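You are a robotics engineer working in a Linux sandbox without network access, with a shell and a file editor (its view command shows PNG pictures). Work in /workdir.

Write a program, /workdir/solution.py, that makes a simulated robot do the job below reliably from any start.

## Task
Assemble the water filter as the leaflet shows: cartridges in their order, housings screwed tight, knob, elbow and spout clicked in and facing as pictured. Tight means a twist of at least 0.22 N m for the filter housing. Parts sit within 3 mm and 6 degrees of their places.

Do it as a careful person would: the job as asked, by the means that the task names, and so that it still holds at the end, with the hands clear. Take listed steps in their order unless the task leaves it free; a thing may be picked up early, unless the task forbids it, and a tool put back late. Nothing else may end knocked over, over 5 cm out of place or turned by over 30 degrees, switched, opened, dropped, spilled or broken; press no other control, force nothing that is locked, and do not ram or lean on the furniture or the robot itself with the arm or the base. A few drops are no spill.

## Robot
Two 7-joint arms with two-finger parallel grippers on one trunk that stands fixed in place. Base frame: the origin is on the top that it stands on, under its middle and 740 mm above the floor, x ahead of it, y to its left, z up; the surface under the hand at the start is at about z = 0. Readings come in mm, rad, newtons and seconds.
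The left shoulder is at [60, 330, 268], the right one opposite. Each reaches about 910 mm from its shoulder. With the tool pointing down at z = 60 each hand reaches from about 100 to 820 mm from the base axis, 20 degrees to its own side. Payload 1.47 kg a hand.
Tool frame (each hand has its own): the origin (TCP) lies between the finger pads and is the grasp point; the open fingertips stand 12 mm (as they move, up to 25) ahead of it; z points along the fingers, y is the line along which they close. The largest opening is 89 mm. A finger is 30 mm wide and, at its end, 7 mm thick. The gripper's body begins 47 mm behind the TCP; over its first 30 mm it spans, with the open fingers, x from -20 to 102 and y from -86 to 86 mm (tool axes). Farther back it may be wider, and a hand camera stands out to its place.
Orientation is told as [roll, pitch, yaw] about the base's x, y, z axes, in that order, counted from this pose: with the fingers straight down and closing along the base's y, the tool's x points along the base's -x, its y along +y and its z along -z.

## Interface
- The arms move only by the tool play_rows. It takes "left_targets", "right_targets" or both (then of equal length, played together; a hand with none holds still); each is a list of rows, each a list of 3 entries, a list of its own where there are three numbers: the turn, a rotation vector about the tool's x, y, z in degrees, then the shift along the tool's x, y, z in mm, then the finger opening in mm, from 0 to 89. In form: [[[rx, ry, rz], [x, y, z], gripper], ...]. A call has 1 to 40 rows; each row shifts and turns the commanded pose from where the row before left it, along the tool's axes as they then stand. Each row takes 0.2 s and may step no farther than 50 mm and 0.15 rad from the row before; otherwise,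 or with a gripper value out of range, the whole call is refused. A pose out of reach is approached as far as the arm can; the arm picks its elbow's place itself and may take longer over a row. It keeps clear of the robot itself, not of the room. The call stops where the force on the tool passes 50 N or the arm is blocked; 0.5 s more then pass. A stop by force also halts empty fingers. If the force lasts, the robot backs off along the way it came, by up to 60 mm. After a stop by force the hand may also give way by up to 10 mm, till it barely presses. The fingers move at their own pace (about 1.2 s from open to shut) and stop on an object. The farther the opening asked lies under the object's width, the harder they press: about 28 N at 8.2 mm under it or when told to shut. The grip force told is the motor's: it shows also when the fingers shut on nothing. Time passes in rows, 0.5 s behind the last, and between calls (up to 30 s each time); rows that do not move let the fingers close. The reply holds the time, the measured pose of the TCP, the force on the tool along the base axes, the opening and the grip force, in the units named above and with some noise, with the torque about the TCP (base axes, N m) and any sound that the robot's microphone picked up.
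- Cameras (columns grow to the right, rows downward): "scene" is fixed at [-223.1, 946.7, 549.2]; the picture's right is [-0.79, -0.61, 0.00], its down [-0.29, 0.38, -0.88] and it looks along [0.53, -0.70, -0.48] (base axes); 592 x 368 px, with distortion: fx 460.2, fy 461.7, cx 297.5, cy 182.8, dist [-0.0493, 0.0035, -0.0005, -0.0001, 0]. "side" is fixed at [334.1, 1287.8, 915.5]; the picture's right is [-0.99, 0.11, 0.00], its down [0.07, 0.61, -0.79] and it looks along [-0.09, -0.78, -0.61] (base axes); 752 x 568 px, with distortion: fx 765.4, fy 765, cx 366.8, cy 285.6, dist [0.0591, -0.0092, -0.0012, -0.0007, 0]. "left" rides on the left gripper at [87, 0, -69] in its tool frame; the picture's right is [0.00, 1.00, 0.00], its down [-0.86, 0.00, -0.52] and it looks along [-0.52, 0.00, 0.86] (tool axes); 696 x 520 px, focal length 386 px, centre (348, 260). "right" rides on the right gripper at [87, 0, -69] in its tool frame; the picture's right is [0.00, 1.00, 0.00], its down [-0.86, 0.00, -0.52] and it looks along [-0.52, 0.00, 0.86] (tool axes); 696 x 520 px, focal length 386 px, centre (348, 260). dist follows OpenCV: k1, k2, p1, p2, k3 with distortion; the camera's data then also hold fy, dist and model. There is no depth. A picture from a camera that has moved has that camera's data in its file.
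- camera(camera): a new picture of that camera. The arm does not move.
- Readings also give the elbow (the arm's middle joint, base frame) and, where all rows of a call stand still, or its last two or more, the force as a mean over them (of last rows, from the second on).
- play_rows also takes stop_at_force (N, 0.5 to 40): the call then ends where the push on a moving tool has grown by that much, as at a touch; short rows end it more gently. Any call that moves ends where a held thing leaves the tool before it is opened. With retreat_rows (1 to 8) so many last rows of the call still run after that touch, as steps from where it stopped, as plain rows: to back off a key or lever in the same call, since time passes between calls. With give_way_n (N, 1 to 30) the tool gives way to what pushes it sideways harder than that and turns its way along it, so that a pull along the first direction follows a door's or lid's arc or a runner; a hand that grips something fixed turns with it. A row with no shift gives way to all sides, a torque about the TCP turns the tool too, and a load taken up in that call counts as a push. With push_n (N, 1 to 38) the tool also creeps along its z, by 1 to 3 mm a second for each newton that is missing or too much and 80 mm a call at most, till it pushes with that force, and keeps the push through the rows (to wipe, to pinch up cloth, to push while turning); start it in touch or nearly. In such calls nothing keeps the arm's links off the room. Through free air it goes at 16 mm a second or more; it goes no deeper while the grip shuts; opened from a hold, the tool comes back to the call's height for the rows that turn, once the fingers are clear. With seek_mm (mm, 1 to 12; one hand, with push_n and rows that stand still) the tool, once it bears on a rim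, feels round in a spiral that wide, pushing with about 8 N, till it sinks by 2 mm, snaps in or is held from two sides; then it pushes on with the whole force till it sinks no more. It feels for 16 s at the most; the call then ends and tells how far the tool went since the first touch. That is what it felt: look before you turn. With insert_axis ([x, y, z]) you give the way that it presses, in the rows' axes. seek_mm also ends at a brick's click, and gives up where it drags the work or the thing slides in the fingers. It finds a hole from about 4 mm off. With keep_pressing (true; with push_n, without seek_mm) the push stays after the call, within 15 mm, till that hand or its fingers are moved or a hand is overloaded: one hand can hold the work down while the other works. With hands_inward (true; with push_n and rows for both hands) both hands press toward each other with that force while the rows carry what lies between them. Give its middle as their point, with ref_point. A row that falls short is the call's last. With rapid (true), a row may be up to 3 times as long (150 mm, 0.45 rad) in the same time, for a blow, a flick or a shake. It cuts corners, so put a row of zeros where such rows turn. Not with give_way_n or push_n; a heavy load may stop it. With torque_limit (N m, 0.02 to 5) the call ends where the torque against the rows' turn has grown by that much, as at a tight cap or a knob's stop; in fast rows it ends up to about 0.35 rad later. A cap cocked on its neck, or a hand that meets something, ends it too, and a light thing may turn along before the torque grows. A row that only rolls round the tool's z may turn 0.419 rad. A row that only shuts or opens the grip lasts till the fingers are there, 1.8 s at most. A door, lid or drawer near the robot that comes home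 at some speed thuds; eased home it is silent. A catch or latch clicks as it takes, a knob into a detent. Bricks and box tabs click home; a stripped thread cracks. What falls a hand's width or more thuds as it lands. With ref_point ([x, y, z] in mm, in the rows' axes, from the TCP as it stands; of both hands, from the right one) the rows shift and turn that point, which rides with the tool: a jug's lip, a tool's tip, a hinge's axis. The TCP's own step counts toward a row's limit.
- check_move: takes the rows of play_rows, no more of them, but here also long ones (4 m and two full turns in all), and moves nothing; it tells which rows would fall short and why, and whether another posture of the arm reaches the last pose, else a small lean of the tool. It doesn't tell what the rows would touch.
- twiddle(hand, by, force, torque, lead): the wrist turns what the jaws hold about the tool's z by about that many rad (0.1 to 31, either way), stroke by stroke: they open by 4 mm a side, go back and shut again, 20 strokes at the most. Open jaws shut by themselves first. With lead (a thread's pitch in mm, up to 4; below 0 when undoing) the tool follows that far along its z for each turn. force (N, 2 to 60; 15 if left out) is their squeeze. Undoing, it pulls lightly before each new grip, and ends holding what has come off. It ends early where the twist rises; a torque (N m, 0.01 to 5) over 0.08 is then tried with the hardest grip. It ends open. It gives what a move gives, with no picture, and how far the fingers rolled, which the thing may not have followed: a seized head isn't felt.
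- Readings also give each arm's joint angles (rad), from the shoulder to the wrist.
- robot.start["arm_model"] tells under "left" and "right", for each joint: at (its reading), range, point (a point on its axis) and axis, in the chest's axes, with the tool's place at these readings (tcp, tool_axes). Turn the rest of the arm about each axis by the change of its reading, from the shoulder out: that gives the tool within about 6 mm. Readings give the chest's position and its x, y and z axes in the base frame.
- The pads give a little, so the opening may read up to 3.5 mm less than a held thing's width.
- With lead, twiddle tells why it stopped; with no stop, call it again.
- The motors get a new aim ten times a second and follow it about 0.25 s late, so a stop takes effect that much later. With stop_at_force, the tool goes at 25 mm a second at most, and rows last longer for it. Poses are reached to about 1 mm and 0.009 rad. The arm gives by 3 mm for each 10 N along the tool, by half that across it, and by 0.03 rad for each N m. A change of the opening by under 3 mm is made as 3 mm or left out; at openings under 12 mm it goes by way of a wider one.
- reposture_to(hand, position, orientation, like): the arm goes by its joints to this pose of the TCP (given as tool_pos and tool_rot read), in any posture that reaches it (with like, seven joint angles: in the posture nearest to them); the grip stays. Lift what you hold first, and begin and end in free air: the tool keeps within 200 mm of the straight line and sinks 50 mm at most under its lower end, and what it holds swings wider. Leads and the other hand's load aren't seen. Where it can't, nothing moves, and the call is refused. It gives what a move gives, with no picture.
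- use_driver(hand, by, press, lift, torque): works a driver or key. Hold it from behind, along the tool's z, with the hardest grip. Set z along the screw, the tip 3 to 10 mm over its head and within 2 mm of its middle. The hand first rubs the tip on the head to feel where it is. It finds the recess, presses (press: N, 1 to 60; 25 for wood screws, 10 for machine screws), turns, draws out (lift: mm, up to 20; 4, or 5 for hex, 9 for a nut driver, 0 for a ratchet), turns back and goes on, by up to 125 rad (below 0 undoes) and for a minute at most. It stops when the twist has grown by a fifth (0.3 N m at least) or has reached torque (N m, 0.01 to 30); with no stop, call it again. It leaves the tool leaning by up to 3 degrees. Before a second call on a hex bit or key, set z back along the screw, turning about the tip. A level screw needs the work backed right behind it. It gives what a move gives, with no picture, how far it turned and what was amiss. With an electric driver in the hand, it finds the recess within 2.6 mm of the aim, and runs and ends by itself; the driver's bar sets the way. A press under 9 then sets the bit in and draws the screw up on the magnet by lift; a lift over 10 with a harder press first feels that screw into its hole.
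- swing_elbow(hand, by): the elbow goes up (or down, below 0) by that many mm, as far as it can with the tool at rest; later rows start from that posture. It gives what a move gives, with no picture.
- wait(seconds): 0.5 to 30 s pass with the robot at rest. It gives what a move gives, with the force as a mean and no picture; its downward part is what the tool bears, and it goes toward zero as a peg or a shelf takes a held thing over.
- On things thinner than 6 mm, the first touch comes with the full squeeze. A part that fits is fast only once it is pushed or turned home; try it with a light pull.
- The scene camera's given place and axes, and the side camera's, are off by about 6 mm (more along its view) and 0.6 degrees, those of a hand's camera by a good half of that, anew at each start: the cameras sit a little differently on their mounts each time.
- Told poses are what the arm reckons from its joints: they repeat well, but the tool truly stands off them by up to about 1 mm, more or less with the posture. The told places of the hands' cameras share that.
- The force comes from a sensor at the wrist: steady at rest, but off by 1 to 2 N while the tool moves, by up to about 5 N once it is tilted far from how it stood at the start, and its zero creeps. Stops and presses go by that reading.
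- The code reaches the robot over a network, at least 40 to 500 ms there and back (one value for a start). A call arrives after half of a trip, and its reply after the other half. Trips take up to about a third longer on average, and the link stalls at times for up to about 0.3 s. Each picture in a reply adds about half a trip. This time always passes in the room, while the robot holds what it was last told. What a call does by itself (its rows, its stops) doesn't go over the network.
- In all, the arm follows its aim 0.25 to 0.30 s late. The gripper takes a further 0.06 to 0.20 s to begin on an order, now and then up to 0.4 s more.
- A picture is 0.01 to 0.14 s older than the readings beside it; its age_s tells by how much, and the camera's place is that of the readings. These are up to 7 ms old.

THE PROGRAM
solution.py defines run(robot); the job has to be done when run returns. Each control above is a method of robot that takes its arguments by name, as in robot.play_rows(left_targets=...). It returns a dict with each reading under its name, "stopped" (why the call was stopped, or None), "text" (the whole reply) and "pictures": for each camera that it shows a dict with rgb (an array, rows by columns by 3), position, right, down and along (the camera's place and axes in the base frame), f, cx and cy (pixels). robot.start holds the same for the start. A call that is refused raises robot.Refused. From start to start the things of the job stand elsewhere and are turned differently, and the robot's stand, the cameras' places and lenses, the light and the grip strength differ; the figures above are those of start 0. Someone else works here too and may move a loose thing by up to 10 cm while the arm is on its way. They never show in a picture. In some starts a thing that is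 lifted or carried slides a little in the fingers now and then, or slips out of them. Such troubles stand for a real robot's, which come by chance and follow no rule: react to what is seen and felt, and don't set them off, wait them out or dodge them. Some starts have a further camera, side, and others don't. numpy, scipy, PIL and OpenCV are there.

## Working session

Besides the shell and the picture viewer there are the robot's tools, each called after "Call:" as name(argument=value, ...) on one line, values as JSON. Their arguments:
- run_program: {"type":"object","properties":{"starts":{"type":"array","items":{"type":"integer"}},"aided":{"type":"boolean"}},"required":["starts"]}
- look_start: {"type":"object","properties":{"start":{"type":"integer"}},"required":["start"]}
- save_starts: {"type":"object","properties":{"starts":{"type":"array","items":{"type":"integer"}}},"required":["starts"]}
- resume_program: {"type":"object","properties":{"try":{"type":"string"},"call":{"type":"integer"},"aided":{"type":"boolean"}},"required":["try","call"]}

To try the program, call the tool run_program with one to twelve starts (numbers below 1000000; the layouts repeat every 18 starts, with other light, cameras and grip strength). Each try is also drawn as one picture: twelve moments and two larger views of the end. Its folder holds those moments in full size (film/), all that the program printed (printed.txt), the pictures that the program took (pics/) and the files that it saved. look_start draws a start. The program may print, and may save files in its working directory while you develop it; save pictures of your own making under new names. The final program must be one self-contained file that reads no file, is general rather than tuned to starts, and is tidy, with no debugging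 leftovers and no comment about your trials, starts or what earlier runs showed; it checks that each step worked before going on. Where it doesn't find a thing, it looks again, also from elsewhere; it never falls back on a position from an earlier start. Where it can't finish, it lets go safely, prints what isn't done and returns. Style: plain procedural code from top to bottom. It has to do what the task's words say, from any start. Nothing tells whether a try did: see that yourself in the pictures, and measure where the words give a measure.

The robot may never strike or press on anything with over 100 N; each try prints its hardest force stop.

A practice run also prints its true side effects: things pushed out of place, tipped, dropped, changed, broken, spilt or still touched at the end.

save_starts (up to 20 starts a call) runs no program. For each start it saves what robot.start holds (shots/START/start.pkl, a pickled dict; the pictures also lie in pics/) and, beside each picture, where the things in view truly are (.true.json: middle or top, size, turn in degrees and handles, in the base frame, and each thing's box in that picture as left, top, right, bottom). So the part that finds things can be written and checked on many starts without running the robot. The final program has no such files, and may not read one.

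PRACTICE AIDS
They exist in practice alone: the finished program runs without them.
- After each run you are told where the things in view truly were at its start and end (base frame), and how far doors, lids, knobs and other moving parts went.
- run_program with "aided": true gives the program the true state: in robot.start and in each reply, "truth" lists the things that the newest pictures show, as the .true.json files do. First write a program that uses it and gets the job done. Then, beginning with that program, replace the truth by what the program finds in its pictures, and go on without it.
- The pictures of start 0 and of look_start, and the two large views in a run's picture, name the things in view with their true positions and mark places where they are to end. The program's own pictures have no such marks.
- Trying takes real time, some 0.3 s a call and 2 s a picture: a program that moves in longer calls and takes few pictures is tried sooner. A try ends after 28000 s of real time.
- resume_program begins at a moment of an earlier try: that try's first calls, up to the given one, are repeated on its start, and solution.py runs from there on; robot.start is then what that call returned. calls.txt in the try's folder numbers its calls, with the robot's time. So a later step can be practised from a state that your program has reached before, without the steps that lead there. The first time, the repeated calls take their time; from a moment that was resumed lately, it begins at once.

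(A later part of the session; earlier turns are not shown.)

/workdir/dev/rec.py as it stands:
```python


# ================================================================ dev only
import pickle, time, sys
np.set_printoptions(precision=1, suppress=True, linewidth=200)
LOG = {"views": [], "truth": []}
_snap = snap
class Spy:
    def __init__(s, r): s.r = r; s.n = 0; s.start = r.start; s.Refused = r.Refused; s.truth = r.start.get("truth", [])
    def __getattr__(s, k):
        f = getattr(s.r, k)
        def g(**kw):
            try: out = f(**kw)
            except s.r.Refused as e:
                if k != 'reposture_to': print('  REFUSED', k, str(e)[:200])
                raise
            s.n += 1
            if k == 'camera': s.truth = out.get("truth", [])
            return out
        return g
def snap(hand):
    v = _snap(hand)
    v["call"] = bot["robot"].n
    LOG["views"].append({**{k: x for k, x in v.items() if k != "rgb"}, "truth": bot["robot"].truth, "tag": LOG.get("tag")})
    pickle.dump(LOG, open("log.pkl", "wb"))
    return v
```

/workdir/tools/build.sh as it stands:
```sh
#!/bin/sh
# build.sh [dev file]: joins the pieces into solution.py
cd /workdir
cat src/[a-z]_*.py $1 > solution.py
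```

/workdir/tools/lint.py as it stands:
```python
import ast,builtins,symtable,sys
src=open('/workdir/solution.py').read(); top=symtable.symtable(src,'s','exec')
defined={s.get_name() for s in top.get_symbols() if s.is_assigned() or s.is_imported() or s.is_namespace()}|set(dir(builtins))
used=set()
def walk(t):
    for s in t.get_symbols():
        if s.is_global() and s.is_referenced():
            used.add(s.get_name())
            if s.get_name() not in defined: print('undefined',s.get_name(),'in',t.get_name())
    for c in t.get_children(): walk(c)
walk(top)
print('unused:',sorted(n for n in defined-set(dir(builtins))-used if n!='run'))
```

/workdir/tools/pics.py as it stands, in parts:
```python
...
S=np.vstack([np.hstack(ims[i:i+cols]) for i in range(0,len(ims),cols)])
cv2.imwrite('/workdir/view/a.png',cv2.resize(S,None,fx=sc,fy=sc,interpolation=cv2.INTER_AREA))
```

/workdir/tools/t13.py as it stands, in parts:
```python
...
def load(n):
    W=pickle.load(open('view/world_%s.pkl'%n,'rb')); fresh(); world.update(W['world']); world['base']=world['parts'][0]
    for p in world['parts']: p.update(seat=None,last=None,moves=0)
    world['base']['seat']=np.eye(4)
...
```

```bash
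cd /workdir && cat src/h_survey.py src/f_parts.py src/d_look.py
```

```text
# ---------------------------------------------------------------- surveying the table

EYE_HEIGHT = 430


def look_down(x, y, hands=HANDS):
    """A picture straight down on a spot, or as near to it as a hand can get. Gives a list of one view or none."""
    spots = [np.array([x, y]) + share * np.array([370 - x, 0.3 * (world["middle"] - y)]) for share in (0, 0.25, 0.5)]
    view = look_from([np.r_[spot, EYE_HEIGHT] for spot in spots], [x, y, 0], hands)
    return [view] if view else []


def views_round(place, eyes, yaws):
    """Pictures of a place from these sides, each from the first of these offsets that a hand can reach."""
    return list(filter(None, (look_from([place + spin(Z, yaw) @ eye for eye in eyes], place) for yaw in yaws)))


def close_views(place):
    return views_round(place, ([170, 0, 260], [110, 0, 310]), (45, 135, 225, 315))


def find_base(views, low=(100, -600), high=(620, 700), count=1):
    """The base's pose in a rectangle, fitted to so many of the nearest views; None if it does not show."""
    fits = []
    for T, yaw in product(proposals(views, "base", rests("base"), np.array(low), high, [0], world["fixed"], 2), (0, 180)):
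        T = T @ pose(spin(Z, yaw))
        on_it = [solid for part in fitted_parts() for solid in placed(SHAPES[part["kind"]], T @ part["seat"])]
        near = views_of(views, T[:3, 3], count)
        if near:
            fits.append(confirm(near, "base", T, [8, 8, 6, 1, 1, 3], on_it, widths=(12, 8, 5, 3, 2, 1.5)))
    T, sure, _ = max(fits, key=lambda fit: fit[1], default=(None, 0, 0))
    return pose(spin(Z, heading(T[:3, 0])), [*T[:2, 3], 0]) if sure > 0.5 else None


def survey_spots(base):
    """The spots to look down on, for each hand those on its side, from the middle outward."""
    spots = [(base[0, 3] + x, base[1, 3] + y) for y in (135, -135, 400, -400) for x in (-150, 90, 330)]
    return {hand: sorted((spot for spot in spots if (spot[1] > 0) == (hand == "left")),
                         key=lambda spot: (round(abs(spot[1]) / 20), abs(spot[0] - 370))) for hand in HANDS}


def look_for_base():
    """Looks over the table till the base shows. Gives its pose and the views."""
    views = []
    for spots in (((370, -130), (370, 130), (370, 390)), ((370, -390), (520, -130), (520, 260), (220, 130), (370, 600))):
        for x, y in spots:
            views += look_down(x, y, [HANDS[int(y < 0)]])
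        balance(views)
        map_table(views)
        base = find_base(views)
        if base is not None:
            return base, views
    raise Trouble("the filter base is nowhere to be seen")


def look_at_base(hand, base, turn):
    """Pictures of the base with the camera rolled four ways."""
    views = []
    for roll, height in ((turn, 340), (turn + 90, 380), (turn + 180, 340), (turn + 270, 380)):
        eyes = [base[:3, 3] + [x, SIDE[hand] * y, height]
                for x, y in ((0, 0), (0, 80), (60, 80), (0, 160), (0, 240), (-60, 300))]
        views += filter(None, [look_from(eyes, base[:3, 3] + 40 * Z, [hand], [roll, roll + 20, roll - 20])])
    return views


def survey():
    """Finds the base, learns how the cameras sit, finds the parts and maps what else stands about."""
    base, views = look_for_base()
    world["middle"] = base[1, 3]
    for hand, spots in survey_spots(base).items():
        for x, y in spots:
            if all(np.hypot(*(view["told"][:2, 3] - [x, y])) > 70 for view in views):
                views += look_down(x, y, [hand])
                map_table(views)
        views += look_at_base(hand, base, 0)
    balance(views)
    for hand in HANDS:
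        fitted, sure = calibrate(hand, views, base)
        if sure < 0.5:
            more = look_at_base(hand, base, 45)
            again = find_base(more)
            fitted, sure = calibrate(hand, more, base if again is None else again)
        note("calibrated", hand, sure, fitted[:3, 3], heading(fitted[:3, 0]))
        if sure < 0.35:
            raise Trouble(f"the {hand} hand's pictures do not agree on the base")
        base = fitted
    for view in views:
        view.pop("unmasked", None)
    world["base"] = {"kind": "base", "pose": base, "seat": np.eye(4)}
    world["parts"] = [world["base"]]
    for kind, count in KIT.items():
        known = [solid for part in world["parts"] for solid in solids_of(part)]
        found = find(views, kind, base[:2, 3] - [330, 520], base[:2, 3] + [330, 520], known, count, as_laid_out(kind))
        for sure, T in found + [(0, None)] * (count - len(found)):
            world["parts"].append({"kind": kind, "pose": T if sure > 0.4 else None, "seat": None, "last": None, "moves": 0,
                                   "missed": [], "mistaken": [], "doubtful": sure < 0.5, "remedies": 0})
            note("found", kind, sure, None if T is None else apply(T, middle(kind)))
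    world["rack"] = [centre_of(part) for part in world["parts"] if part["kind"] == "ring" and part["pose"] is not None]
    world["first views"], world["laid out"] = views, [solid for part in loose_parts() for solid in solids_of(part)]
    map_clutter(views)


def lose(part, last):
    """Marks a part as lost round this place or, if something else was only mistaken for it, where it was lost before."""
    if part["last"] is None or not part["mistaken"]:
        part["last"] = np.array(last[:2])
    part.update(pose=None, seat=None, remedies=0)
    world["in doubt"] = True


def stood_there(kind, T, views):
    """Whether the first pictures already show such a thing in this pose, in a place where no part was."""
    centre = apply(T, middle(kind))
    before, now = (paint_share(views_of(some, centre), SHAPES[kind], T) for some in (world["first views"], views))
    return before > 0.6 * now and distance_to(centre[None], world["laid out"])[0] > 15


def spot_part(part, views, low, high, least):
    """Looks for a lost part in these pictures. Things that were there before, or were mistaken for it, count less."""
    kind, was_seen = part["kind"], part["last"] is not None
    found = [(sure - 0.25 * (was_seen and stood_there(kind, T, views))
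              - 0.15 * sum(not apart(kind, T, other) for other in part["mistaken"]), T)
             for sure, T in (find(views, kind, low, high, other_solids(part), 4) if views else [])]
    note("spotted", kind, *[x for sure, T in found for x in (sure, apply(T, middle(kind)))])
    sure, T = max(found, key=lambda sighting: sighting[0], default=(0, None))
    if sure > least:
        part.update(pose=T, doubtful=True)
        if not was_seen:
            strike_from_clutter(solids_of(part))
    return sure > least


def search(part):
    """Looks for a lost part round where it was last, and then over the whole table."""
    views = []
    if part["last"] is not None:
        for off in ((70, 0), (-50, 80), (-50, -80)):
            views += look_down(*(part["last"] + off))
        if part["kind"] == "spout" or part["mistaken"]:
            views += close_views(np.r_[part["last"], 40])
        if spot_part(part, views, part["last"] - 220, part["last"] + 220, 0.42):
            return True
    base = world["base"]["pose"]
    for hand, spots in survey_spots(base).items():
        for x, y in spots:
            views += look_down(x + world["chance"].uniform(-40, 40), y + world["chance"].uniform(-40, 40), [hand])
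    return spot_part(part, views, np.array([-120, base[1, 3] - 750]), np.array([world["walls"][1, 0], base[1, 3] + 750]), 0.3)


def look_round(place):
    """Looks at a place from low down on all sides, to learn how much room there is over the things near it."""
    views = views_round(place, ([280, 0, 230], [240, 0, 300]), range(0, 360, 45))
    set_heights(np.minimum(world["heights"], ndimage.grey_closing(heights_in(views), (3, 3))))


def refit_base(views, must_show=True):
    """Finds the base anew as these pictures show it; the parts on it go along."""
    base = world["base"]
    others = other_solids(base) + held_solids()
    T, sure, _ = confirm(views, "base", base["pose"], [1.5, 1.5, 0.25, 0.03, 0.03, 0.3], others, widths=(3, 2, 1.2, 0.8, 0.5))
    if sure < 0.35 and not must_show:
        return
    if sure < 0.35:
        T, sure, _ = confirm(views, "base", base["pose"], [10, 10, 0.25, 0.03, 0.03, 4], others, widths=(12, 8, 5, 3, 1.5, 0.8))
    if sure < 0.35:
        world["in doubt"] = True
        raise Trouble("the base is not where it was")
    move_base(T)


def move_base(T):
    base = pose(spin(Z, heading(T[:3, 0])), [*T[:2, 3], np.clip(T[2, 3], -1.5, 1.5)])
    for part in world["parts"]:
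        if part["seat"] is not None:
            part["pose"] = base @ part["seat"]


def held_solids():
    return [solid for hand, part in bot["held"].items() if part
            for solid in placed(SHAPES[part["kind"]], tool_pose(hand) @ part["in_hand"])]


# ---------------------------------------------------------------- the parts

NECKS = [(20, 100), (20, 18), (20, -64)]
DRIP_RING, INLET, OUTLET, SHAFT = (-28, -138), (-30, 152), (36, -138), (-40, -23)
PLATE = 32
SPOUT_BEND = [[0, 0, 36]] + [[32 - 32 * np.cos(a), 0, 118 + 32 * np.sin(a)] for a in np.linspace(0, np.pi, 9)] + [[64, 0, 110]]
# Each part in its own axes: z is up when it is in its place, and x is the way that it faces.
SHAPES = {
    "ring": [post(0.5, 4.3, 26.1, "red", 21.8)],
    "white cartridge": [post(0.5, 85.4, 15.8, "white", 5.4)],
    "black cartridge": [post(0.5, 85.4, 15.8, "black", 5.4)],
    "orange cartridge": [post(0.5, 85.4, 15.8, "orange", 5.4)],
    "cap": [post(0, 10, 19.6, "blue"), post(-0.1, 0, 17, "blue")],
    "housing": [post(0, 12.5, 26.3, "clear"), post(1, 72, 24.85, "clear"),
                post(71.2, 96, 25.5, "white"), post(72, 100, 23.9, "white")],
    "knob": [post(0.4, 17.8, 12.9, "glossy"), post(19.2, 20.1, 11, "metal"), post(19.6, 20.3, 7.1, "blue")],
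    "cup": [post(1.2, 19.4, 22.3, "metal", 20), post(0.3, 1.2, 22.3, "metal")],
    "elbow": [post(0.2, 24.4, 8.4, "green"), post(24.4, 26.4, 6.45, "green"), post(-13.2, 0.2, 3.8, "green"),
              rod([0, 0, 16], [21.8, 0, 16], 7.4, "green"), rod([21.8, 0, 16], [26, 0, 16], 5.45, "white")],
    "spout": [post(0, 12, 5, "metal"), post(12, 36, 10, "metal")]
    + [rod(a, b, 5, "chrome") for a, b in zip(SPOUT_BEND, SPOUT_BEND[1:])],
    "base": [block([-61, -172.5, 0], [61, 172.5, 29.5], "white"), block([-58, -169.5, 0], [58, 169.5, PLATE]),
             post(PLATE, 37.2, 26, "white", 23.1, DRIP_RING),
             post(PLATE, 48, 9.4, "white", 5.5, INLET), post(46, 46.6, 4, "black", at=INLET),
             post(PLATE, 48, 10.4, "white", 6.7, OUTLET),
             post(31, 38, 10, "white", at=SHAFT), post(38, 48.4, 3.5, "white", at=SHAFT)]
    + [solid for at in NECKS for solid in (post(PLATE, 48, 20.8, "white", 17.8, at), post(PLATE, 56.2, 5, "white", at=at))],
}
SHAPES["bend"] = SHAPES["spout"][4:]
KIT = {"ring": 3, "housing": 3, "orange cartridge": 1, "black cartridge": 1, "white cartridge": 1, "elbow": 1,
       "cap": 3, "knob": 1, "cup": 1, "spout": 1}
FACING = ("elbow", "spout", "base")
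CLICKING = ("knob", "elbow", "spout")
UPRIGHT, INVERTED, ROLLED = np.eye(3), spin(X, 180), spin(Y, 90)


def rests(kind):
    """The ways in which a part can stand or lie, each of them turned by up to half a turn about the vertical."""
    if kind in FACING:
        return [spin(Z, yaw) @ spin(X, roll) for yaw in (0, 180) for roll in ((0,) if kind == "base" else (0, 90, -90))]
    if kind == "ring" or "cartridge" in kind:
        return [UPRIGHT] + [ROLLED] * (kind != "ring")
    return [UPRIGHT, INVERTED, ROLLED, ROLLED.T]


def leans(kind, T):
    """Whether a part in this pose neither stands nor lies flat."""
    return max(abs(T[2, 2]), abs(T[2, 1]) if kind in FACING else np.hypot(*T[2, :2])) < 0.998


def bounds(solids):
    """The lowest and the highest corner of the box round these solids."""
    extents = [abs(T[:3, :3]) @ half if bore is None else half[0] * np.hypot(T[:3, 0], T[:3, 1]) + half[2] * abs(T[:3, 2])
               for T, half, bore, _ in solids]
    centres = np.array([solid[0][:3, 3] for solid in solids])
    return (centres - extents).min(0), (centres + extents).max(0)


def middle(kind):
    return sum(bounds(SHAPES[kind])) / 2


def centre_of(part):
    return apply(part["pose"], middle(part["kind"]))


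def solids_of(part):
    return [] if part["pose"] is None else placed(SHAPES[part["kind"]], part["pose"])


def fitted_parts():
    return [part for part in world["parts"] if part["seat"] is not None and part["kind"] != "base"]


def loose_parts():
    return [part for part in world["parts"] if part["seat"] is None and part["pose"] is not None]


def other_solids(part, within=250):
    """The solids of the other parts near this one."""
    return [solid for other in world["parts"] if other is not part for solid in solids_of(other)
            if part["pose"] is None or other["kind"] == "base"
            or np.linalg.norm((other["pose"] - part["pose"])[:2, 3]) < within]


def lattice(low, high, step):
    counts = np.ceil((high - low) / step).astype(int)
    axes = [(a + b) / 2 + step * (np.arange(n) - (n - 1) / 2) for a, b, n in zip(low, high, counts)]
    return np.stack(np.meshgrid(*axes, indexing="ij"), -1)


def load_balls(kind, in_hand):
    """Balls in the tool frame that cover a part in the hand."""
    balls = []
    for T, half, _, _ in placed(SHAPES[kind], in_hand):
        count = int(np.ceil(half[2] / half[0] * 1.5))
        for along in (np.arange(count) + 0.5) / count * 2 - 1:
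            balls.append([*apply(T, along * half[2] * Z), np.hypot(half[0], half[2] / count)])
    return np.array(balls)


def inner_points(solid):
    """Some points spread through a solid."""
    T, half, bore, _ = solid
    shares = np.random.default_rng(0).uniform(-0.8, 0.8, (int(np.clip(np.sort(half)[1:].prod() / 6, 6, 40)), 3))
    if bore is not None:
        radius = (half[0] + bore) / 2 + shares[:, 0] * (half[0] - bore) * 0.4
        shares[:, :2] = radius[:, None] / half[0] * np.c_[np.cos(4 * shares[:, 1]), np.sin(4 * shares[:, 1])]
    return apply(T, shares * half)


# ---------------------------------------------------------------- looking

CAMERA = pose(Rotation.from_matrix([[0, -0.855, -0.5185], [1, 0, 0], [0, -0.5185, 0.855]]).as_matrix(), [87, 0, -69])


def snap(hand):
    """Takes a picture with a hand's camera and notes how the robot stood."""
    picture = bot["robot"].camera(camera=hand)["pictures"][hand]
    axes = Rotation.from_matrix(np.c_[picture["right"], picture["down"], picture["along"]]).as_matrix()
    return {"hand": hand, "rgb": np.asarray(picture["rgb"]), "told": pose(axes, picture["position"]), "f": picture["f"],
            "centre": np.array([picture["cx"], picture["cy"]]) - 0.5, "tool": tool_pose(hand),
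            "joints": {h: joints(h) for h in HANDS}, "gap": opening(hand)}


def look_from(eyes, target, hands=HANDS, rolls=range(0, 360, 45)):
    """Looks at the target from the first of these places that an empty hand can reach. Gives the view or None."""
    for eye in eyes:
        along = unit(np.asarray(target, float) - eye)
        right = unit(np.cross(X, along))
        goals = [pose(np.c_[right, np.cross(along, right), along] @ spin(Z, roll), eye) @ inverse(CAMERA) for roll in rolls]
        options = []
        for hand in [h for h in hands if bot["held"][h] is None]:
            found = reach(hand, [[goal] for goal in goals], hand_balls(89))
            if found:
                options.append((found[0] + (not is_parked(other_hand(hand))), hand, found[1], goals[found[2]]))
        for _, hand, q, goal in sorted(options, key=lambda option: option[0]):
            if bring(hand, q, goal):
                set_grip(hand, 89)
                play(hand, still())
                return snap(hand)
    return None


def set_heights(heights):
    """Turns a map of heights into the distance from each cell of the space over the table to what stands there."""
    levels = (np.arange(MAP_SHAPE[2]) + 0.5) * FIELD_CELL
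    filled = levels < heights[..., None] + FIELD_CELL / 2 * (heights[..., None] > 0)
    world["heights"] = heights
    world["field"] = (ndimage.distance_transform_edt(~filled) * FIELD_CELL - FIELD_CELL / 2).astype(np.float32)


def map_cells():
    return np.stack(np.meshgrid(*(np.arange(n) + 0.5 for n in MAP_SHAPE[:2]), indexing="ij"), -1) * FIELD_CELL + MAP_CORNER


def unknown_heights():
    x = map_cells()[..., 0]
    return np.select([x < -120, x < 450], [0, 210], 280)


def begin(robot):
    start = robot.start
    bot.update(robot=robot, reading=start, held={h: None for h in HANDS}, grip={h: 89 for h in HANDS},
               mount={h: np.eye(4) for h in HANDS}, cast={}, clicked=False,
               shoulder={h: np.add(start["arm_model"][h]["point"][1], start["chest position"]) for h in HANDS})
    world.update(parts=[], templates={}, chance=np.random.default_rng(0), unrest=0, daring=0, middle=0,
                 fixed=stand_solids(), walls=np.array([[-400.0, -560], [680, 560]]))
    world.update({"in doubt": False, "first views": []})
    set_heights(unknown_heights())
```

```bash
cd /workdir && cat tools/st.py | head -30; cat src/e_fit.py; python3 - <<'E'
import glob,json,os
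fs=sorted(glob.glob('/workdir/runs/043_start186/pics/*.json'),key=lambda f:int(os.path.basename(f).split('_')[0]))
out=[]
for f in fs:
    n=int(os.path.basename(f).split('_')[0])
    if 130<n<520:
        j=json.load(open(f)); out.append(f"{os.path.basename(f)[:-5]} {[round(v) for v in j['position']]} {j['along'][2]:.2f}")
print('; '.join(out))
E
```

```text
exec(open('/workdir/tools/ds.py').read())
def note(*a): print(*a)
def loadstate(f):
    S=pickle.load(open(f,'rb')); fresh(); world.update(S['world']); bot.update(S['bot'])
    for p in world['parts']:
        for step in STEPS:
            for k,seat in step:
                if p['seat'] is not None and k==p['kind'] and np.allclose(p['seat'],seat): p['seat']=seat
    world.setdefault('rack',[]); world["takes"]={}; world["daring"]=0
    for p in world["parts"]: p["missed"]=[]; p.setdefault("mistaken",[]); p.setdefault("doubtful",False); p.setdefault("remedies",0)
# ---------------------------------------------------------------- fitting shapes to pictures

def camera_pose(view):
    return view["told"] @ bot["mount"][view["hand"]]


def pixels(view, points):
    """Where points, given in the camera's axes, lie in the picture."""
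    return view["f"] * points[..., :2] / np.maximum(points[..., 2:], 1) + view["centre"]


def sample(image, places, order=1):
    return ndimage.map_coordinates(image, [places[..., 1], places[..., 0]], order=order, cval=0)


def clear_of_robot(view):
    """1 for the pixels that no part of the robot covers."""
    if "unmasked" not in view:
        clear = np.ones(view["rgb"].shape[:2], np.uint8)
        to_camera = inverse(camera_pose(view))
        ring = np.array([[np.cos(a), np.sin(a)] for a in np.arange(12) * np.pi / 6])

        def outlines(centres, radii):
            centres = apply(to_camera, centres)
            across = unit(np.cross(centres, Y + 1e-3))
            both = np.stack([across, unit(np.cross(centres, across))], 1)
            return centres[:, None] + (radii[:, None, None] + 1) * (ring @ both)

        shapes = []
        for hand, q in view["joints"].items():
            centres, radii = arm_balls(hand, q, BODY_BALLS[:0] if hand == view["hand"] else hand_balls(89))
            shapes += list(outlines(centres[0], 1.1 * radii))
        for finger in np.split(hand_balls(view["gap"])[len(BODY_BALLS):], 2):
            rims = outlines(apply(view["tool"], finger[:, :3]), finger[:, 3] - 1.5)
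            shapes += [rims[:-6].reshape(-1, 3), rims[-11:].reshape(-1, 3)]
        for shape in shapes:
            if shape[:, 2].min() > 10:
                cv2.fillConvexPoly(clear, cv2.convexHull(pixels(view, shape).round().astype(np.int32)), 0)
        view["unmasked"] = clear
    return view["unmasked"]


def hidden(eye, points, solids, shrink=0.3):
    """Which of the points lie behind one of the solids."""
    behind = np.zeros(len(points), bool)
    for T, half, bore, _ in solids:
        start, way = (eye - T[:3, 3]) @ T[:3, :3], (points - eye) @ T[:3, :3] + 1e-9
        ends = np.sort([(half - shrink - start) / way, (shrink - half - start) / way], axis=0)
        enter, leave = np.maximum(ends[0].max(1), 0), np.minimum(ends[1].min(1), 1)
        if bore is not None and (enter < leave).any():
            square = (way[:, :2] ** 2).sum(1)
            middle = -way[:, :2] @ start[:2] / square
            miss = start[:2] @ start[:2] - middle ** 2 * square
            outer, inner = (np.sqrt(np.maximum(r * r - miss, 0) / square) for r in (half[0] - shrink, bore + shrink))
            enter, leave = np.maximum(enter, middle - outer), np.minimum(leave, middle + outer)
            leave[(middle - inner < enter) & (leave < middle + inner) & (bore > 0)] = 0
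        behind |= (enter < leave) & (half.min() > shrink)
    return behind


def edges_of(solids, eye, spacing):
    """Points along the solids' edges and outlines as seen from the eye, and the edges' directions there."""
    points, along = [np.zeros((0, 3))], [np.zeros((0, 3))]
    for T, half, bore, paint in solids:
        lines = []
        if paint is None:
            continue
        if bore is None:
            for axis, a, b in ((np.roll([1, 0, 0], k), np.roll([0, 1, 0], k), np.roll([0, 0, 1], k)) for k in range(3)):
                lines += [((i * a + j * b) * half, axis * half) for i in (-1, 1) for j in (-1, 1)]
        else:
            for radius in filter(None, (half[0], bore)) if paint != "chrome" else ():
                angles = np.linspace(0, 2 * np.pi, int(np.clip(6.3 * radius / spacing, 10, 64)), endpoint=False)
                circle = np.c_[np.cos(angles), np.sin(angles), 0 * angles]
                for z in (half[2], -half[2])[:1 + (half[2] > 0.5)]:
                    points.append(apply(T, radius * circle + z * Z))
                    along.append(np.cross(Z, circle) @ T[:3, :3].T)
            local = apply(inverse(T), eye)
            if np.hypot(*local[:2]) > 1.2 * half[0]:
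                aside = np.degrees(np.arccos(half[0] / np.hypot(*local[:2])))
                lines += [(spin(Z, heading(local) + s * aside) @ X * half[0], half[2] * Z) for s in (-1, 1)]
        for middle, arm in lines:
            count = int(min(40, 2 * np.linalg.norm(arm) / spacing))
            points.append(apply(T, middle + np.linspace(-1, 1, count + 2)[1:-1, None] * arm))
            along.append(np.tile(unit(T[:3, :3] @ arm), (count, 1)))
    return np.vstack(points), np.vstack(along)


def find_edges(view, solids, T, others, width):
    """Looks for the edges of the solids, posed T in the camera's axes, up to so many pixels across each.

    Gives the points on the solids, the pixels found for them, the directions across and the contrast.
    """
    eye = inverse(T)[:3, 3]
    points, along = edges_of(solids, eye, 3 * np.linalg.norm(eye) / view["f"])
    seen = apply(T, points)
    places = pixels(view, seen)
    across = unit((pixels(view, apply(T, points + 0.1 * along)) - places)[:, ::-1] * [1, -1])
    keep = np.all([sample(clear_of_robot(view), places + s * (width + 2) * across, 0) for s in (-1, 0, 1)], 0)
    keep &= seen[:, 2] > 20
    camera = camera_pose(view)
    keep[keep] = ~hidden(eye, points[keep], solids) & ~hidden(camera[:3, 3], apply(camera, seen[keep]), others, -1)
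    points, places, across = points[keep], places[keep], across[keep]
    if not keep.any():
        return points, places, across, np.zeros(0)
    if "tone" not in view:
        view["tone"] = cv2.GaussianBlur(np.log(view["rgb"].astype(np.float32) + 25), (0, 0), 0.7)
    steps = np.arange(-width - 1, width + 1.1, 0.5)
    beside = [[-1], [0], [1]] * (across[:, None, None, ::-1] * [1, -1])
    grid = places[:, None, None] + steps[:, None, None] * across[:, None, None] + beside
    grid = grid.reshape(len(points), -1, 2).astype(np.float32)
    profile = cv2.remap(view["tone"], grid, None, cv2.INTER_CUBIC).reshape(len(points), -1, 3, 3).mean(2)
    slope = profile[:, 2:] - profile[:, :-2]
    slope = np.sqrt(slope.mean(2) ** 2 + 4 * slope.var(2))
    before, here, after = slope[:, :-2], slope[:, 1:-1], slope[:, 2:]
    peaks = np.where((here >= before) & (here >= after), here, 0)
    rows, best = np.arange(len(points)), (np.sqrt(peaks) * np.exp(-0.7 * (steps[2:-2] / width) ** 2)).argmax(1)
    before, here, after = before[rows, best], here[rows, best], after[rows, best]
    offset = steps[2:-2][best] + np.clip(0.25 * (after - before) / np.maximum(2 * here - before - after, 1e-6), -0.5, 0.5)
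    return points, places + offset[:, None] * across, across, peaks[rows, best]


def fit_edges(views, solids, poses_for, spread, widths, others=()):
    """Finds the values, each about its spread in size, for which poses_for(values) lays the solids on the pictures' edges.

    The search narrows through the widths (mm). Also tells for each point on the solids' edges whether it is borne out.
    """
    values, spread = np.zeros(len(spread)), np.array(spread, float)

    def misses(trial):
        return np.concatenate([((pixels(view, apply(T, points)) - places) * across).sum(1)
                               for view, T, (points, places, across, _) in zip(views, poses_for(trial), found)])

    for width in widths:
        poses = poses_for(values)
        spans = [np.clip(np.round(2 * width * view["f"] / np.linalg.norm(apply(T, solids[0][0][:3, 3]))) / 2, 1.5, 18)
                 for view, T in zip(views, poses)]
        found = [find_edges(view, solids, T, others, span) for view, T, span in zip(views, poses, spans)]
        contrast = np.concatenate([edges[3] for edges in found])
        span = np.repeat(spans, [len(edges[3]) for edges in found])
        start, miss = values, misses(values)
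        J = np.array([misses(values + step) - miss for step in np.diag(0.01 * spread)]).T * 100
        for scale in np.geomspace(span, 0.2 * span + 0.2, 8):
            left = miss + J @ ((values - start) / spread)
            weight = np.clip((contrast - 0.01) / 0.05, 0, 1) / (1 + (left / scale) ** 2) ** 2 / (2 + scale ** 2)
            slope = J.T @ (weight * left) + values / spread
            values = values - spread * np.linalg.solve(J.T * weight @ J + np.eye(len(values)), slope)
    return values, (abs(misses(values)) < 0.9) & (contrast > 0.025)


def small_move(values):
    """The pose for a shift (mm) and a rotation vector (degrees)."""
    return pose(Rotation.from_rotvec(np.radians(values[3:6])).as_matrix(), values[:3])


def fit_pose(views, solids, T, spread, widths=(5, 3, 1.5, 0.8, 0.5), others=(), about=None):
    """Refines a pose by a shift and a turn of this spread, in the axes of a frame (the room's, at the thing, if none)."""
    about = pose(None, apply(T, sum(bounds(solids)) / 2)) if about is None else about
    rest, cameras = inverse(about) @ T, [inverse(camera_pose(view)) @ about for view in views]
    values, borne = fit_edges(views, solids, lambda v: [C @ small_move(v) @ rest for C in cameras], spread, widths, others)
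    return about @ small_move(values) @ rest, borne


136_left [318, -62, 214] -0.86; 140_left [319, -62, 159] -0.86; 154_left [319, -63, 265] -0.86; 158_left [313, 315, 159] -0.41; 169_left [135, 431, 226] -0.86; 184_left [315, -145, 214] -0.85; 187_left [315, -143, 159] -0.86; 196_left [442, 127, 310] -0.84; 199_left [202, 127, 310] -0.84; 202_left [202, -113, 310] -0.84; 205_left [442, -113, 310] -0.84; 209_left [388, -56, 430] -1.00; 212_left [268, 24, 430] -1.00; 215_left [268, -136, 430] -1.00; 218_left [457, 52, 297] -0.84; 221_left [217, 52, 297] -0.84; 225_left [216, -188, 297] -0.84; 228_left [457, -188, 297] -0.84; 231_left [442, 127, 310] -0.84; 234_left [202, 127, 310] -0.84; 237_left [201, -113, 310] -0.84; 241_left [442, -113, 310] -0.84; 244_left [388, -56, 430] -1.00; 247_left [268, 24, 431] -1.00; 250_left [269, -136, 430] -1.00; 253_left [438, 64, 300] -0.84; 257_left [198, 63, 300] -0.84; 260_left [199, -176, 301] -0.84; 263_left [438, -176, 300] -0.84; 266_left [413, 107, 430] -1.00; 269_left [134, 161, 430] -1.00; 272_left [627, 133, 430] -1.00; 276_left [382, 423, 430] -1.00; 279_left [207, 420, 430] -1.00; 282_left [688, 386, 430] -1.00; 286_right [449, -136, 425] -1.00; 289_right [188, -123, 425] -1.00; 292_right [622, -111, 425] -1.00; 296_right [434, -432, 425] -1.00; 299_right [147, -405, 425] -1.00; 302_right [635, -358, 424] -1.00; 306_left [397, 119, 430] -1.00; 309_left [138, 105, 430] -1.00; 313_left [658, 144, 431] -1.00; 317_left [450, 414, 430] -1.00; 320_left [191, 384, 430] -1.00; 323_left [692, 428, 430] -1.00; 327_right [406, -107, 425] -1.00; 330_right [154, -127, 425] -1.00; 335_right [662, -142, 425] -1.00; 338_right [384, -359, 425] -1.00; 341_right [138, -387, 425] -1.00; 344_right [649, -356, 425] -1.00; 348_left [425, 681, 262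] -0.84; 351_left [186, 681, 262] -0.84; 355_left [186, 442, 263] -0.84; 358_left [426, 441, 262] -0.84; 361_left [384, 603, 214] -0.86; 368_left [442, 127, 310] -0.84; 371_left [202, 127, 310] -0.84; 375_left [202, -113, 310] -0.83; 378_left [443, -113, 310] -0.84; 383_left [374, 562, 430] -1.00; 386_left [255, 642, 430] -1.00; 389_left [255, 482, 431] -1.00; 392_left [426, 682, 300] -0.84; 397_left [185, 682, 301] -0.84; 400_left [185, 441, 300] -0.84; 403_left [425, 441, 300] -0.84; 406_left [418, 108, 430] -1.00; 409_left [204, 135, 430] -1.00; 412_left [667, 132, 430] -1.00; 415_left [409, 428, 430] -1.00; 419_left [144, 398, 430] -1.00; 422_left [664, 432, 430] -1.00; 426_right [377, -160, 425] -1.00; 429_right [205, -134, 424] -1.00; 433_right [613, -113, 424] -1.00; 436_right [448, -384, 425] -1.00; 439_right [169, -425, 424] -1.00; 443_right [648, -433, 425] -1.00; 447_left [416, 155, 431] -1.00; 450_left [156, 150, 430] -1.00; 454_left [684, 170, 430] -1.00; 457_left [437, 368, 430] -1.00; 460_left [138, 437, 430] -1.00; 463_left [628, 437, 430] -1.00; 468_right [438, -92, 425] -1.00; 471_right [139, -114, 424] -1.00; 474_right [670, -127, 425] -1.00; 477_right [390, -357, 425] -1.00; 480_right [210, -388, 425] -1.00; 483_right [661, -431, 424] -1.00; 487_left [433, 668, 312] -0.94; 491_left [235, 710, 262] -0.84; 495_left [236, 470, 262] -0.84; 500_left [476, 470, 262] -0.84; 507_left [443, 127, 310] -0.84; 510_left [203, 127, 310] -0.84; 514_left [202, -113, 309] -0.83; 517_left [443, -113, 310] -0.84
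```

```bash
cd /workdir && cat > tools/crop.py <<'E'
import sys,json,cv2,numpy as np,glob,os
# crop.py RUN x,y,z size scale calls...
d=sys.argv[1]; P=np.array(list(map(float,sys.argv[2].split(',')))); s=int(sys.argv[3]); k=float(sys.argv[4]); ims=[]
for c in sys.argv[5:]:
    f=glob.glob(f'/workdir/runs/{d}/pics/{int(c):03d}_*.png')[0]; j=json.load(open(f[:-3]+'json')); im=cv2.imread(f)
    p=P-j['position']; u=j['cx']+j['f']*(p@j['right'])/(p@j['along']); v=j['cy']+j['f']*(p@j['down'])/(p@j['along'])
    M=np.array([[k,0,-(u-s/2)*k],[0,k,-(v-s/2)*k]]); o=cv2.warpAffine(im,M,(int(s*k),int(s*k)),flags=cv2.INTER_CUBIC)
    cv2.putText(o,c,(4,16),0,0.55,(0,255,255),1); ims.append(o)
n=min(4,len(ims))
while len(ims)%n: ims.append(ims[0]*0)
cv2.imwrite('/workdir/view/a.png',np.vstack([np.hstack(ims[i:i+n]) for i in range(0,len(ims),n)]))
E
python3 tools/crop.py 043_start186 335,-71,46 130 2.4 184 187 196 199 202 205 209 215; cat tools/ds.py | head -30; awk '$2>240 && $2<330' runs/043_start186/calls.txt | tr '\n' ';'
```

```text
import sys,glob,pickle,time,os,json
import numpy as np
np.set_printoptions(precision=2,suppress=True,linewidth=200)
for f in sorted(glob.glob('/workdir/src/[a-z]_*.py')): exec(compile(open(f).read(),f,'exec'))
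def loadrun(d):
    L=pickle.load(open(d+'/log.pkl','rb'))
    files=sorted(glob.glob(d+'/pics/*.png'),key=lambda f:int(os.path.basename(f).split('_')[0]))[-len(L['views']):]
    by={int(os.path.basename(f).split('_')[0]):f for f in files}
    for k,v in enumerate(L['views']):
        f=files[k] if len(files)==len(L['views']) else by[v['call']]
        v['rgb']=cv2.imread(f)[:,:,::-1].copy(); v['file']=f
    return L
TPL={}
def fresh():
    bot.update(held={h:None for h in HANDS},grip={h:89 for h in HANDS},cast={},mount={h:np.eye(4) for h in HANDS},shoulder={'left':np.array([60,330,267.9]),'right':np.array([60,-330,267.9])},
      reading={'left_joint angles':PARKED,'right_joint angles':PARKED,'left_finger_gap':89,'right_finger_gap':89})
    world.clear(); world.update(parts=[],templates=TPL,chance=np.random.default_rng(0),unrest=0,fixed=stand_solids(),walls=np.array([[-400.0,-560],[680,560]]))
def gam(i,g=0.65): return (255*(np.clip(i,0,255)/255.)**g).astype(np.uint8)
def sheet(ims,cols,out='view/a.png',scale=1):
    h=max(i.shape[0] for i in ims); w=max(i.shape[1] for i in ims)
    ims=[np.pad(i if i.ndim==3 else np.dstack([i]*3),((0,h-i.shape[0]),(0,w-i.shape[1]),(0,0))) for i in ims]
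    ims+=[ims[0]*0]*(-len(ims)%cols)
    S=np.vstack([np.hstack(ims[i:i+cols]) for i in range(0,len(ims),cols)])
    if scale!=1: S=cv2.resize(S,None,fx=scale,fy=scale,interpolation=cv2.INTER_AREA if scale<1 else cv2.INTER_CUBIC)
    cv2.imwrite('/workdir/'+out,S[:,:,::-1])
RUNS=['/workdir/runs/013_start0']+sorted(glob.glob('/workdir/runs/015_start*'),key=lambda s:int(s.split('start')[-1]))
def truth0(L):
    T={}
    for v in L['views']:
        if v['tag'] in('survey','cal'):
132 241.3 s play_rows;133 244.4 s play_rows;134 248.0 s play_rows;135 249.7 s play_rows;136 251.4 s play_rows;137 252.9 s reposture_to;138 255.4 s reposture_to;139 257.8 s reposture_to;140 259.3 s play_rows;141 259.4 s camera;142 260.6 s play_rows;143 265.9 s play_rows;144 268.9 s play_rows;145 270.2 s play_rows;146 272.0 s play_rows;147 274.3 s play_rows;148 276.1 s reposture_to;149 277.7 s reposture_to;150 279.0 s reposture_to;151 281.6 s reposture_to;152 281.8 s camera;153 283.3 s play_rows;154 286.2 s play_rows;155 286.3 s camera;156 287.8 s play_rows;157 289.0 s play_rows;158 292.1 s play_rows;159 294.0 s play_rows;160 296.0 s reposture_to;161 298.1 s play_rows;162 299.0 s play_rows;163 299.1 s camera;164 303.4 s reposture_to;165 304.4 s play_rows;166 304.5 s camera;167 306.8 s reposture_to;168 307.7 s play_rows;169 307.8 s camera;170 310.1 s reposture_to;171 311.0 s play_rows;172 311.2 s camera;173 313.9 s reposture_to;174 314.8 s play_rows;175 315.0 s camera;176 316.6 s reposture_to;177 317.5 s play_rows;178 317.7 s camera;179 319.3 s reposture_to;180 320.2 s play_rows;181 320.3 s camera;182 322.9 s reposture_to;183 323.8 s play_rows;184 323.9 s camera;185 328.4 s reposture_to;186 329.3 s play_rows;187 329.5 s camera;
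```

View /workdir/view/a.png

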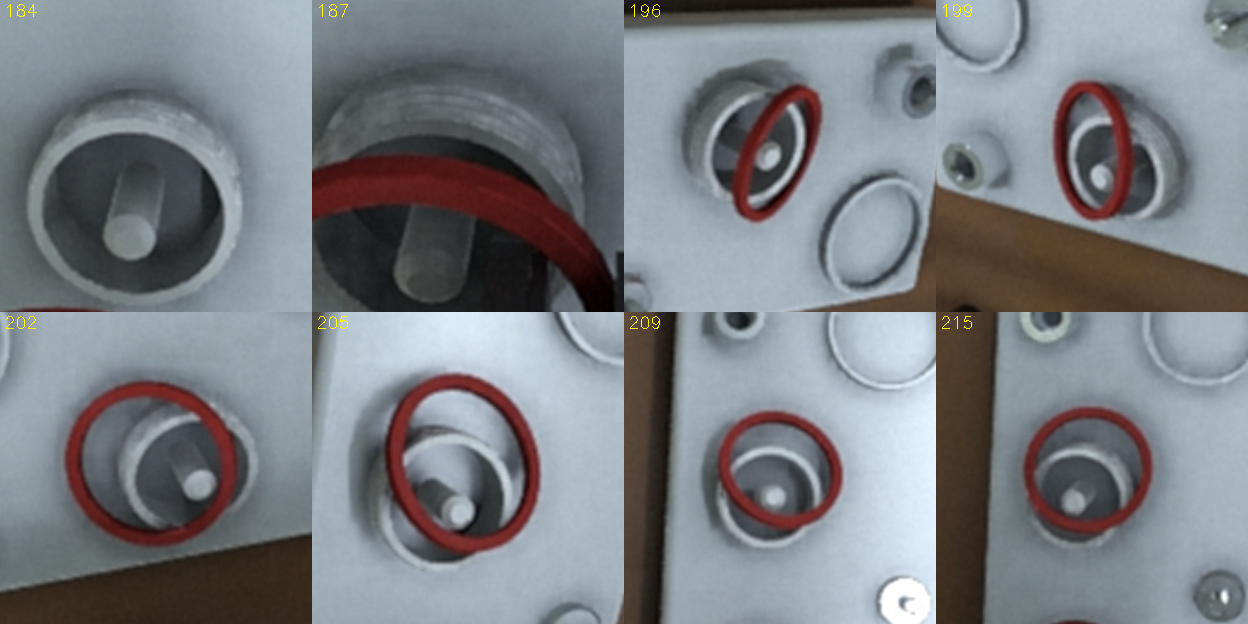

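```bash
cd /workdir && cat > tools/lst.py <<'E'
import glob,json,os,sys
fs=sorted(glob.glob('/workdir/runs/'+sys.argv[1]+'/pics/*.json'),key=lambda f:int(os.path.basename(f).split('_')[0]))
out=[]
for f in fs:
    n=int(os.path.basename(f).split('_')[0])
    if int(sys.argv[2])<=n<=int(sys.argv[3]):
        j=json.load(open(f)); out.append(f"{os.path.basename(f)[:-5]} {[round(v) for v in j['position']]} {j['along'][2]:.2f}")
print('; '.join(out))
E
python3 tools/lst.py 043_start193 85 420
```

```text
087_right [335, -302, 430] -1.00; 091_right [575, -301, 430] -1.00; 112_right [164, -271, 430] -0.99; 116_right [246, 99, 340] -1.00; 119_right [245, 98, 380] -1.00; 124_right [245, 98, 340] -1.00; 127_right [246, 99, 380] -1.00; 133_left [400, 461, 226] -0.85; 144_left [342, 241, 214] -0.86; 147_left [340, 241, 160] -0.86; 164_left [340, 241, 264] -0.86; 168_left [241, 488, 226] -0.86; 177_left [341, 160, 215] -0.86; 181_left [339, 159, 159] -0.86; 197_left [339, 161, 266] -0.86; 202_left [83, 426, 226] -0.86; 216_left [281, 503, 274] -0.84; 220_left [41, 503, 274] -0.84; 223_left [281, 263, 274] -0.83; 231_left [83, 426, 227] -0.86; 245_left [281, 503, 275] -0.84; 248_left [42, 504, 275] -0.84; 251_left [281, 263, 274] -0.83; 259_left [83, 426, 227] -0.86; 274_left [281, 504, 274] -0.84; 279_left [41, 504, 274] -0.84; 282_left [281, 263, 274] -0.84; 289_left [83, 426, 226] -0.86; 303_left [281, 504, 275] -0.84; 307_left [41, 504, 274] -0.84; 310_left [281, 263, 274] -0.84; 318_left [83, 427, 225] -0.86; 332_left [281, 504, 274] -0.84; 335_left [41, 504, 274] -0.84; 339_left [281, 263, 274] -0.84; 345_left [83, 427, 226] -0.86; 359_left [281, 503, 274] -0.84; 362_left [41, 504, 274] -0.84; 365_left [281, 263, 275] -0.84; 372_left [83, 426, 226] -0.85; 387_left [281, 504, 275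] -0.84; 391_left [41, 504, 274] -0.84; 394_left [281, 262, 274] -0.84; 400_left [83, 426, 226] -0.86; 414_left [281, 504, 274] -0.84; 417_left [41, 504, 274] -0.84; 420_left [282, 263, 274] -0.84
```

```bash
cd /workdir && python3 tools/lst.py 043_start193 420 500; python3 tools/crop.py 043_start193 161,383,13 260 1.2 133 168 202 231 259 216 220 223; grep -n "camera" runs/043_start193/calls.txt | sed -n 40,52p | tr '\n' ';'; sed -n 150,185p runs/043_start193/calls.txt | tr '\n' ';'
```

```text
420_left [282, 263, 274] -0.84; 428_left [216, 454, 226] -0.86; 442_left [263, 122, 216] -0.86; 446_left [262, 119, 160] -0.86; 459_left [264, 118, 266] -0.86; 462_left [88, 196, 270] -0.86; 472_left [222, 271, 269] -0.86; 475_left [222, 271, 222] -0.86; 500_left [221, 273, 301] -0.85
202:202 348.3 s camera;216:216 374.9 s camera;220:220 383.2 s camera;223:223 387.3 s camera;230:230 398.0 s camera;243:243 423.2 s camera;246:246 427.4 s camera;249:249 430.8 s camera;257:257 442.9 s camera;270:270 468.1 s camera;273:273 472.4 s camera;276:276 476.1 s camera;282:282 485.7 s camera;150 259.9 s camera;151 261.2 s play_rows;152 266.5 s play_rows;153 269.6 s play_rows;154 271.1 s play_rows;155 272.4 s play_rows;156 274.1 s play_rows;157 275.6 s play_rows;158 276.7 s play_rows;159 279.3 s reposture_to;160 281.7 s reposture_to;161 283.6 s play_rows;162 284.5 s play_rows;163 284.6 s camera;164 289.0 s reposture_to;165 290.0 s play_rows;166 290.2 s camera;167 293.1 s reposture_to;168 294.0 s play_rows;169 294.2 s camera;170 296.5 s reposture_to;171 298.2 s reposture_to;172 300.1 s reposture_to;173 301.8 s reposture_to;174 302.9 s reposture_to;175 304.8 s play_rows;176 304.9 s camera;177 306.2 s play_rows;178 311.6 s play_rows;179 314.8 s play_rows;180 316.1 s play_rows;181 317.6 s play_rows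;182 319.4 s play_rows;183 320.9 s play_rows;184 322.0 s play_rows;185 324.6 s reposture_to;
```

View /workdir/view/a.png

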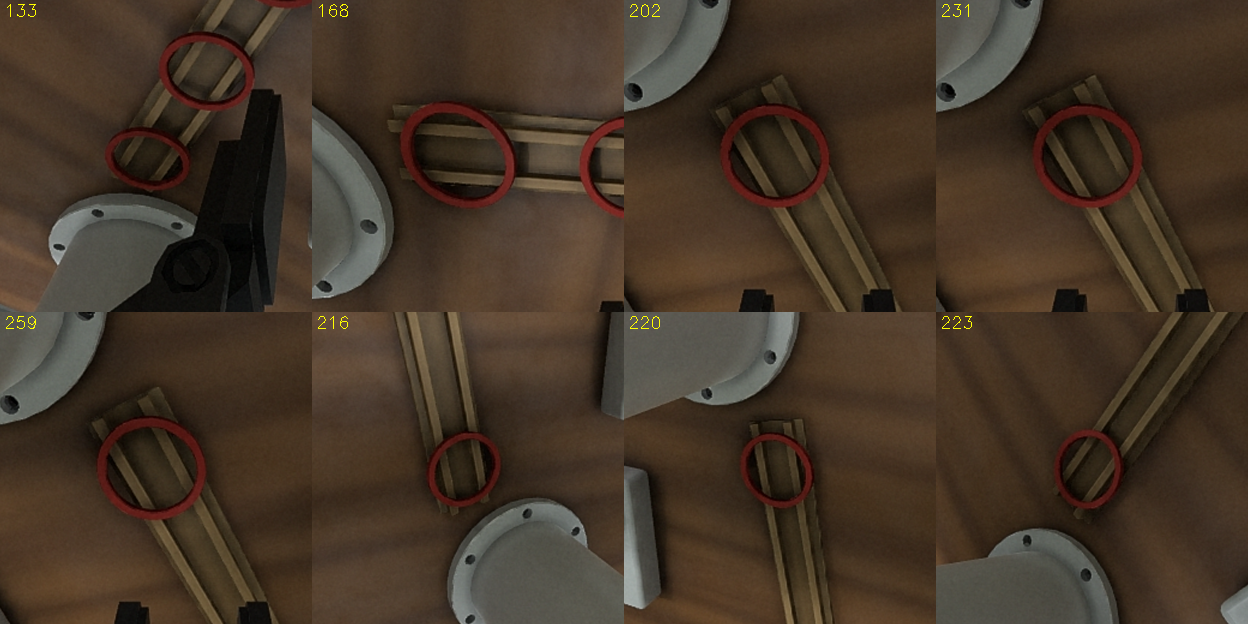

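```bash
cd /workdir && cat > solution.py <<'E'
def run(robot):
    s = robot.start
    print({k: v for k, v in s.items() if k.startswith("left")})
    print(s["text"][-600:])
    robot.camera(camera="left")
E
cat tools/dev.sh tools/final.sh; ls dev
```

```text
#!/bin/sh
# dev.sh [devfile [run call]]
cd /workdir; cat dev/rec.py dev/${1:-run1}.py > /tmp/d.py
tools/build.sh /tmp/d.py; python tools/lint.py
#!/bin/sh
# final.sh: joins the pieces, without the notes
cd /workdir
cat src/[a-z]_*.py | grep -v '^ *note(' > solution.py
python tools/lint.py; python -m py_compile solution.py; wc -l solution.py; grep -c 'note' solution.py
data1.py
e1.py
e10.py
e2.py
e3.py
e4.py
e5.py
e6.py
e7.py
e8.py
e9.py
final_038.py
final_042.py
kin0.py
lib0.py
lib1.py
probe1.py
rec.py
run1.py
swing.py
x1.py
x2.py
x3.py
x4.py
x5.py
x6.py
x6full.py
x7.py
x7full.py
x8.py
x8full.py
```

Call:
resume_program(try="043_start193", call=180)

```text
start 193: the program ran to its end; ended at 307 s after 1 calls; force stops 0; side effects: none; picture: runs/044_start193/film.png
truly, at the start (base frame, mm): filter base middle [245.0, 95.0, 29.0], turned -90.0 degrees; sealing ring middle [161.0, 383.0, 13.0], turned 101.0 degrees; sediment cartridge middle [65.0, 112.0, 43.0], turned 18.0 degrees; cartridge cap middle [414.0, 385.0, 6.0], turned 102.0 degrees; sealing ring middle [242.0, 398.0, 13.0], turned 101.0 degrees; carbon cartridge middle [355.0, 0.0, 43.0], turned 152.0 degrees; cartridge cap middle [387.0, 315.0, 6.0], turned -128.0 degrees; sealing ring middle [324.0, 414.0, 13.0], turned 101.0 degrees; mineral cartridge middle [449.0, 225.0, 43.0], turned 32.0 degrees; cartridge cap middle [375.0, -93.0, 6.0], turned 45.0 degrees; drip cup middle [124.0, -25.0, 10.0], turned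 159.0 degrees; filter housing middle [61.0, -168.0, 26.0], turned -145.0 degrees; filter housing middle [414.0, 107.0, 26.0], turned -92.0 degrees; filter housing middle [413.0, -158.0, 26.0], turned -110.0 degrees; filter spout middle [293.0, -177.0, 88.0], turned -93.0 degrees; inlet elbow middle [410.0, 20.0, 8.0], turned -35.0 degrees
truly, at the end (base frame, mm): filter base middle [245.0, 95.0, 29.0], turned -90.0 degrees; sealing ring middle [161.0, 383.0, 13.0], turned 101.0 degrees; sediment cartridge middle [65.0, 112.0, 43.0], turned 18.0 degrees; cartridge cap middle [414.0, 385.0, 6.0], turned 102.0 degrees; sealing ring middle [265.0, 113.0, 34.0], turned 39.0 degrees; carbon cartridge middle [355.0, 0.0, 43.0], turned 152.0 degrees; cartridge cap middle [387.0, 315.0, 6.0], turned -128.0 degrees; sealing ring middle [264.0, 194.0, 34.0], turned 93.0 degrees; mineral cartridge middle [449.0, 225.0, 43.0], turned 32.0 degrees; cartridge cap middle [375.0, -93.0, 6.0], turned 45.0 degrees; drip cup middle [124.0, -25.0, 10.0], turned 159.0 degrees; filter housing middle [61.0, -168.0, 26.0], turned -145.0 degrees; filter housing middle [414.0, 107.0, 26.0], turned -92.0 degrees; filter housing middle [413.0, -158.0, 26.0], turned -110.0 degrees; filter spout middle [293.0, -177.0, 88.0], turned -93.0 degrees; inlet elbow middle [410.0, 20.0, 8.0], turned -35.0 degrees
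{'left_tool_pos': [166.8, 402.9, 43.3], 'left_tool_rot': [0.001, -0.009, -0.267], 'left_ft_force': [0.0, 0.1, -0.2], 'left_mean force': [0.1, 0.05, -0.27], 'left_wrist_torque': [-0.01, -0.01, 0.0], 'left_finger_gap': 0.0, 'left_gripper_force': 21.6, 'left_joint angles': [0.44, -0.389, -0.757, 2.971, 2.594, -0.518, -0.061], 'left_elbow': [6.0, 394.9, 553.9], "left joints allow a turn about the tool's z of": [0.175, -0.175]}
int angles: [0.44, -0.389, -0.757, 2.971, 2.594, -0.518, -0.061]
left_elbow: [6.0, 394.9, 553.9]
right_tool_pos: [228.5, -433.2, 503.3]
right_tool_rot: [-0.001, 0.001, 2.594]
right_ft_force: [0.4, 0.1, 0.4]
right_mean force: [0.21, 0.0, 0.44]
right_wrist_torque: [-0.01, 0.06, 0.0]
right_finger_gap: 88.7
right_gripper_force: 0.1
right_joint angles: [-0.525, -0.702, -0.01, 1.801, -0.007, 2.04, 0.012]
right_elbow: [-69.0, -256.1, 525.9]
left joints allow a turn about the tool's z of: [0.175, -0.175]
chest position: [-0.1, 0.0, 268.0]
chest axes: [[1.0, 0.0, 0.0], [0.0, 1.0, 0.0], [0.0, 0.0, 1.0]]
```

```bash
cd /workdir && cp dev/final_042.py solution.py; ls runs | tail -2; ls runs/044*/pics | tail -3
```

```text
043_start196
044_start193
214_left.json
214_left.png
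```

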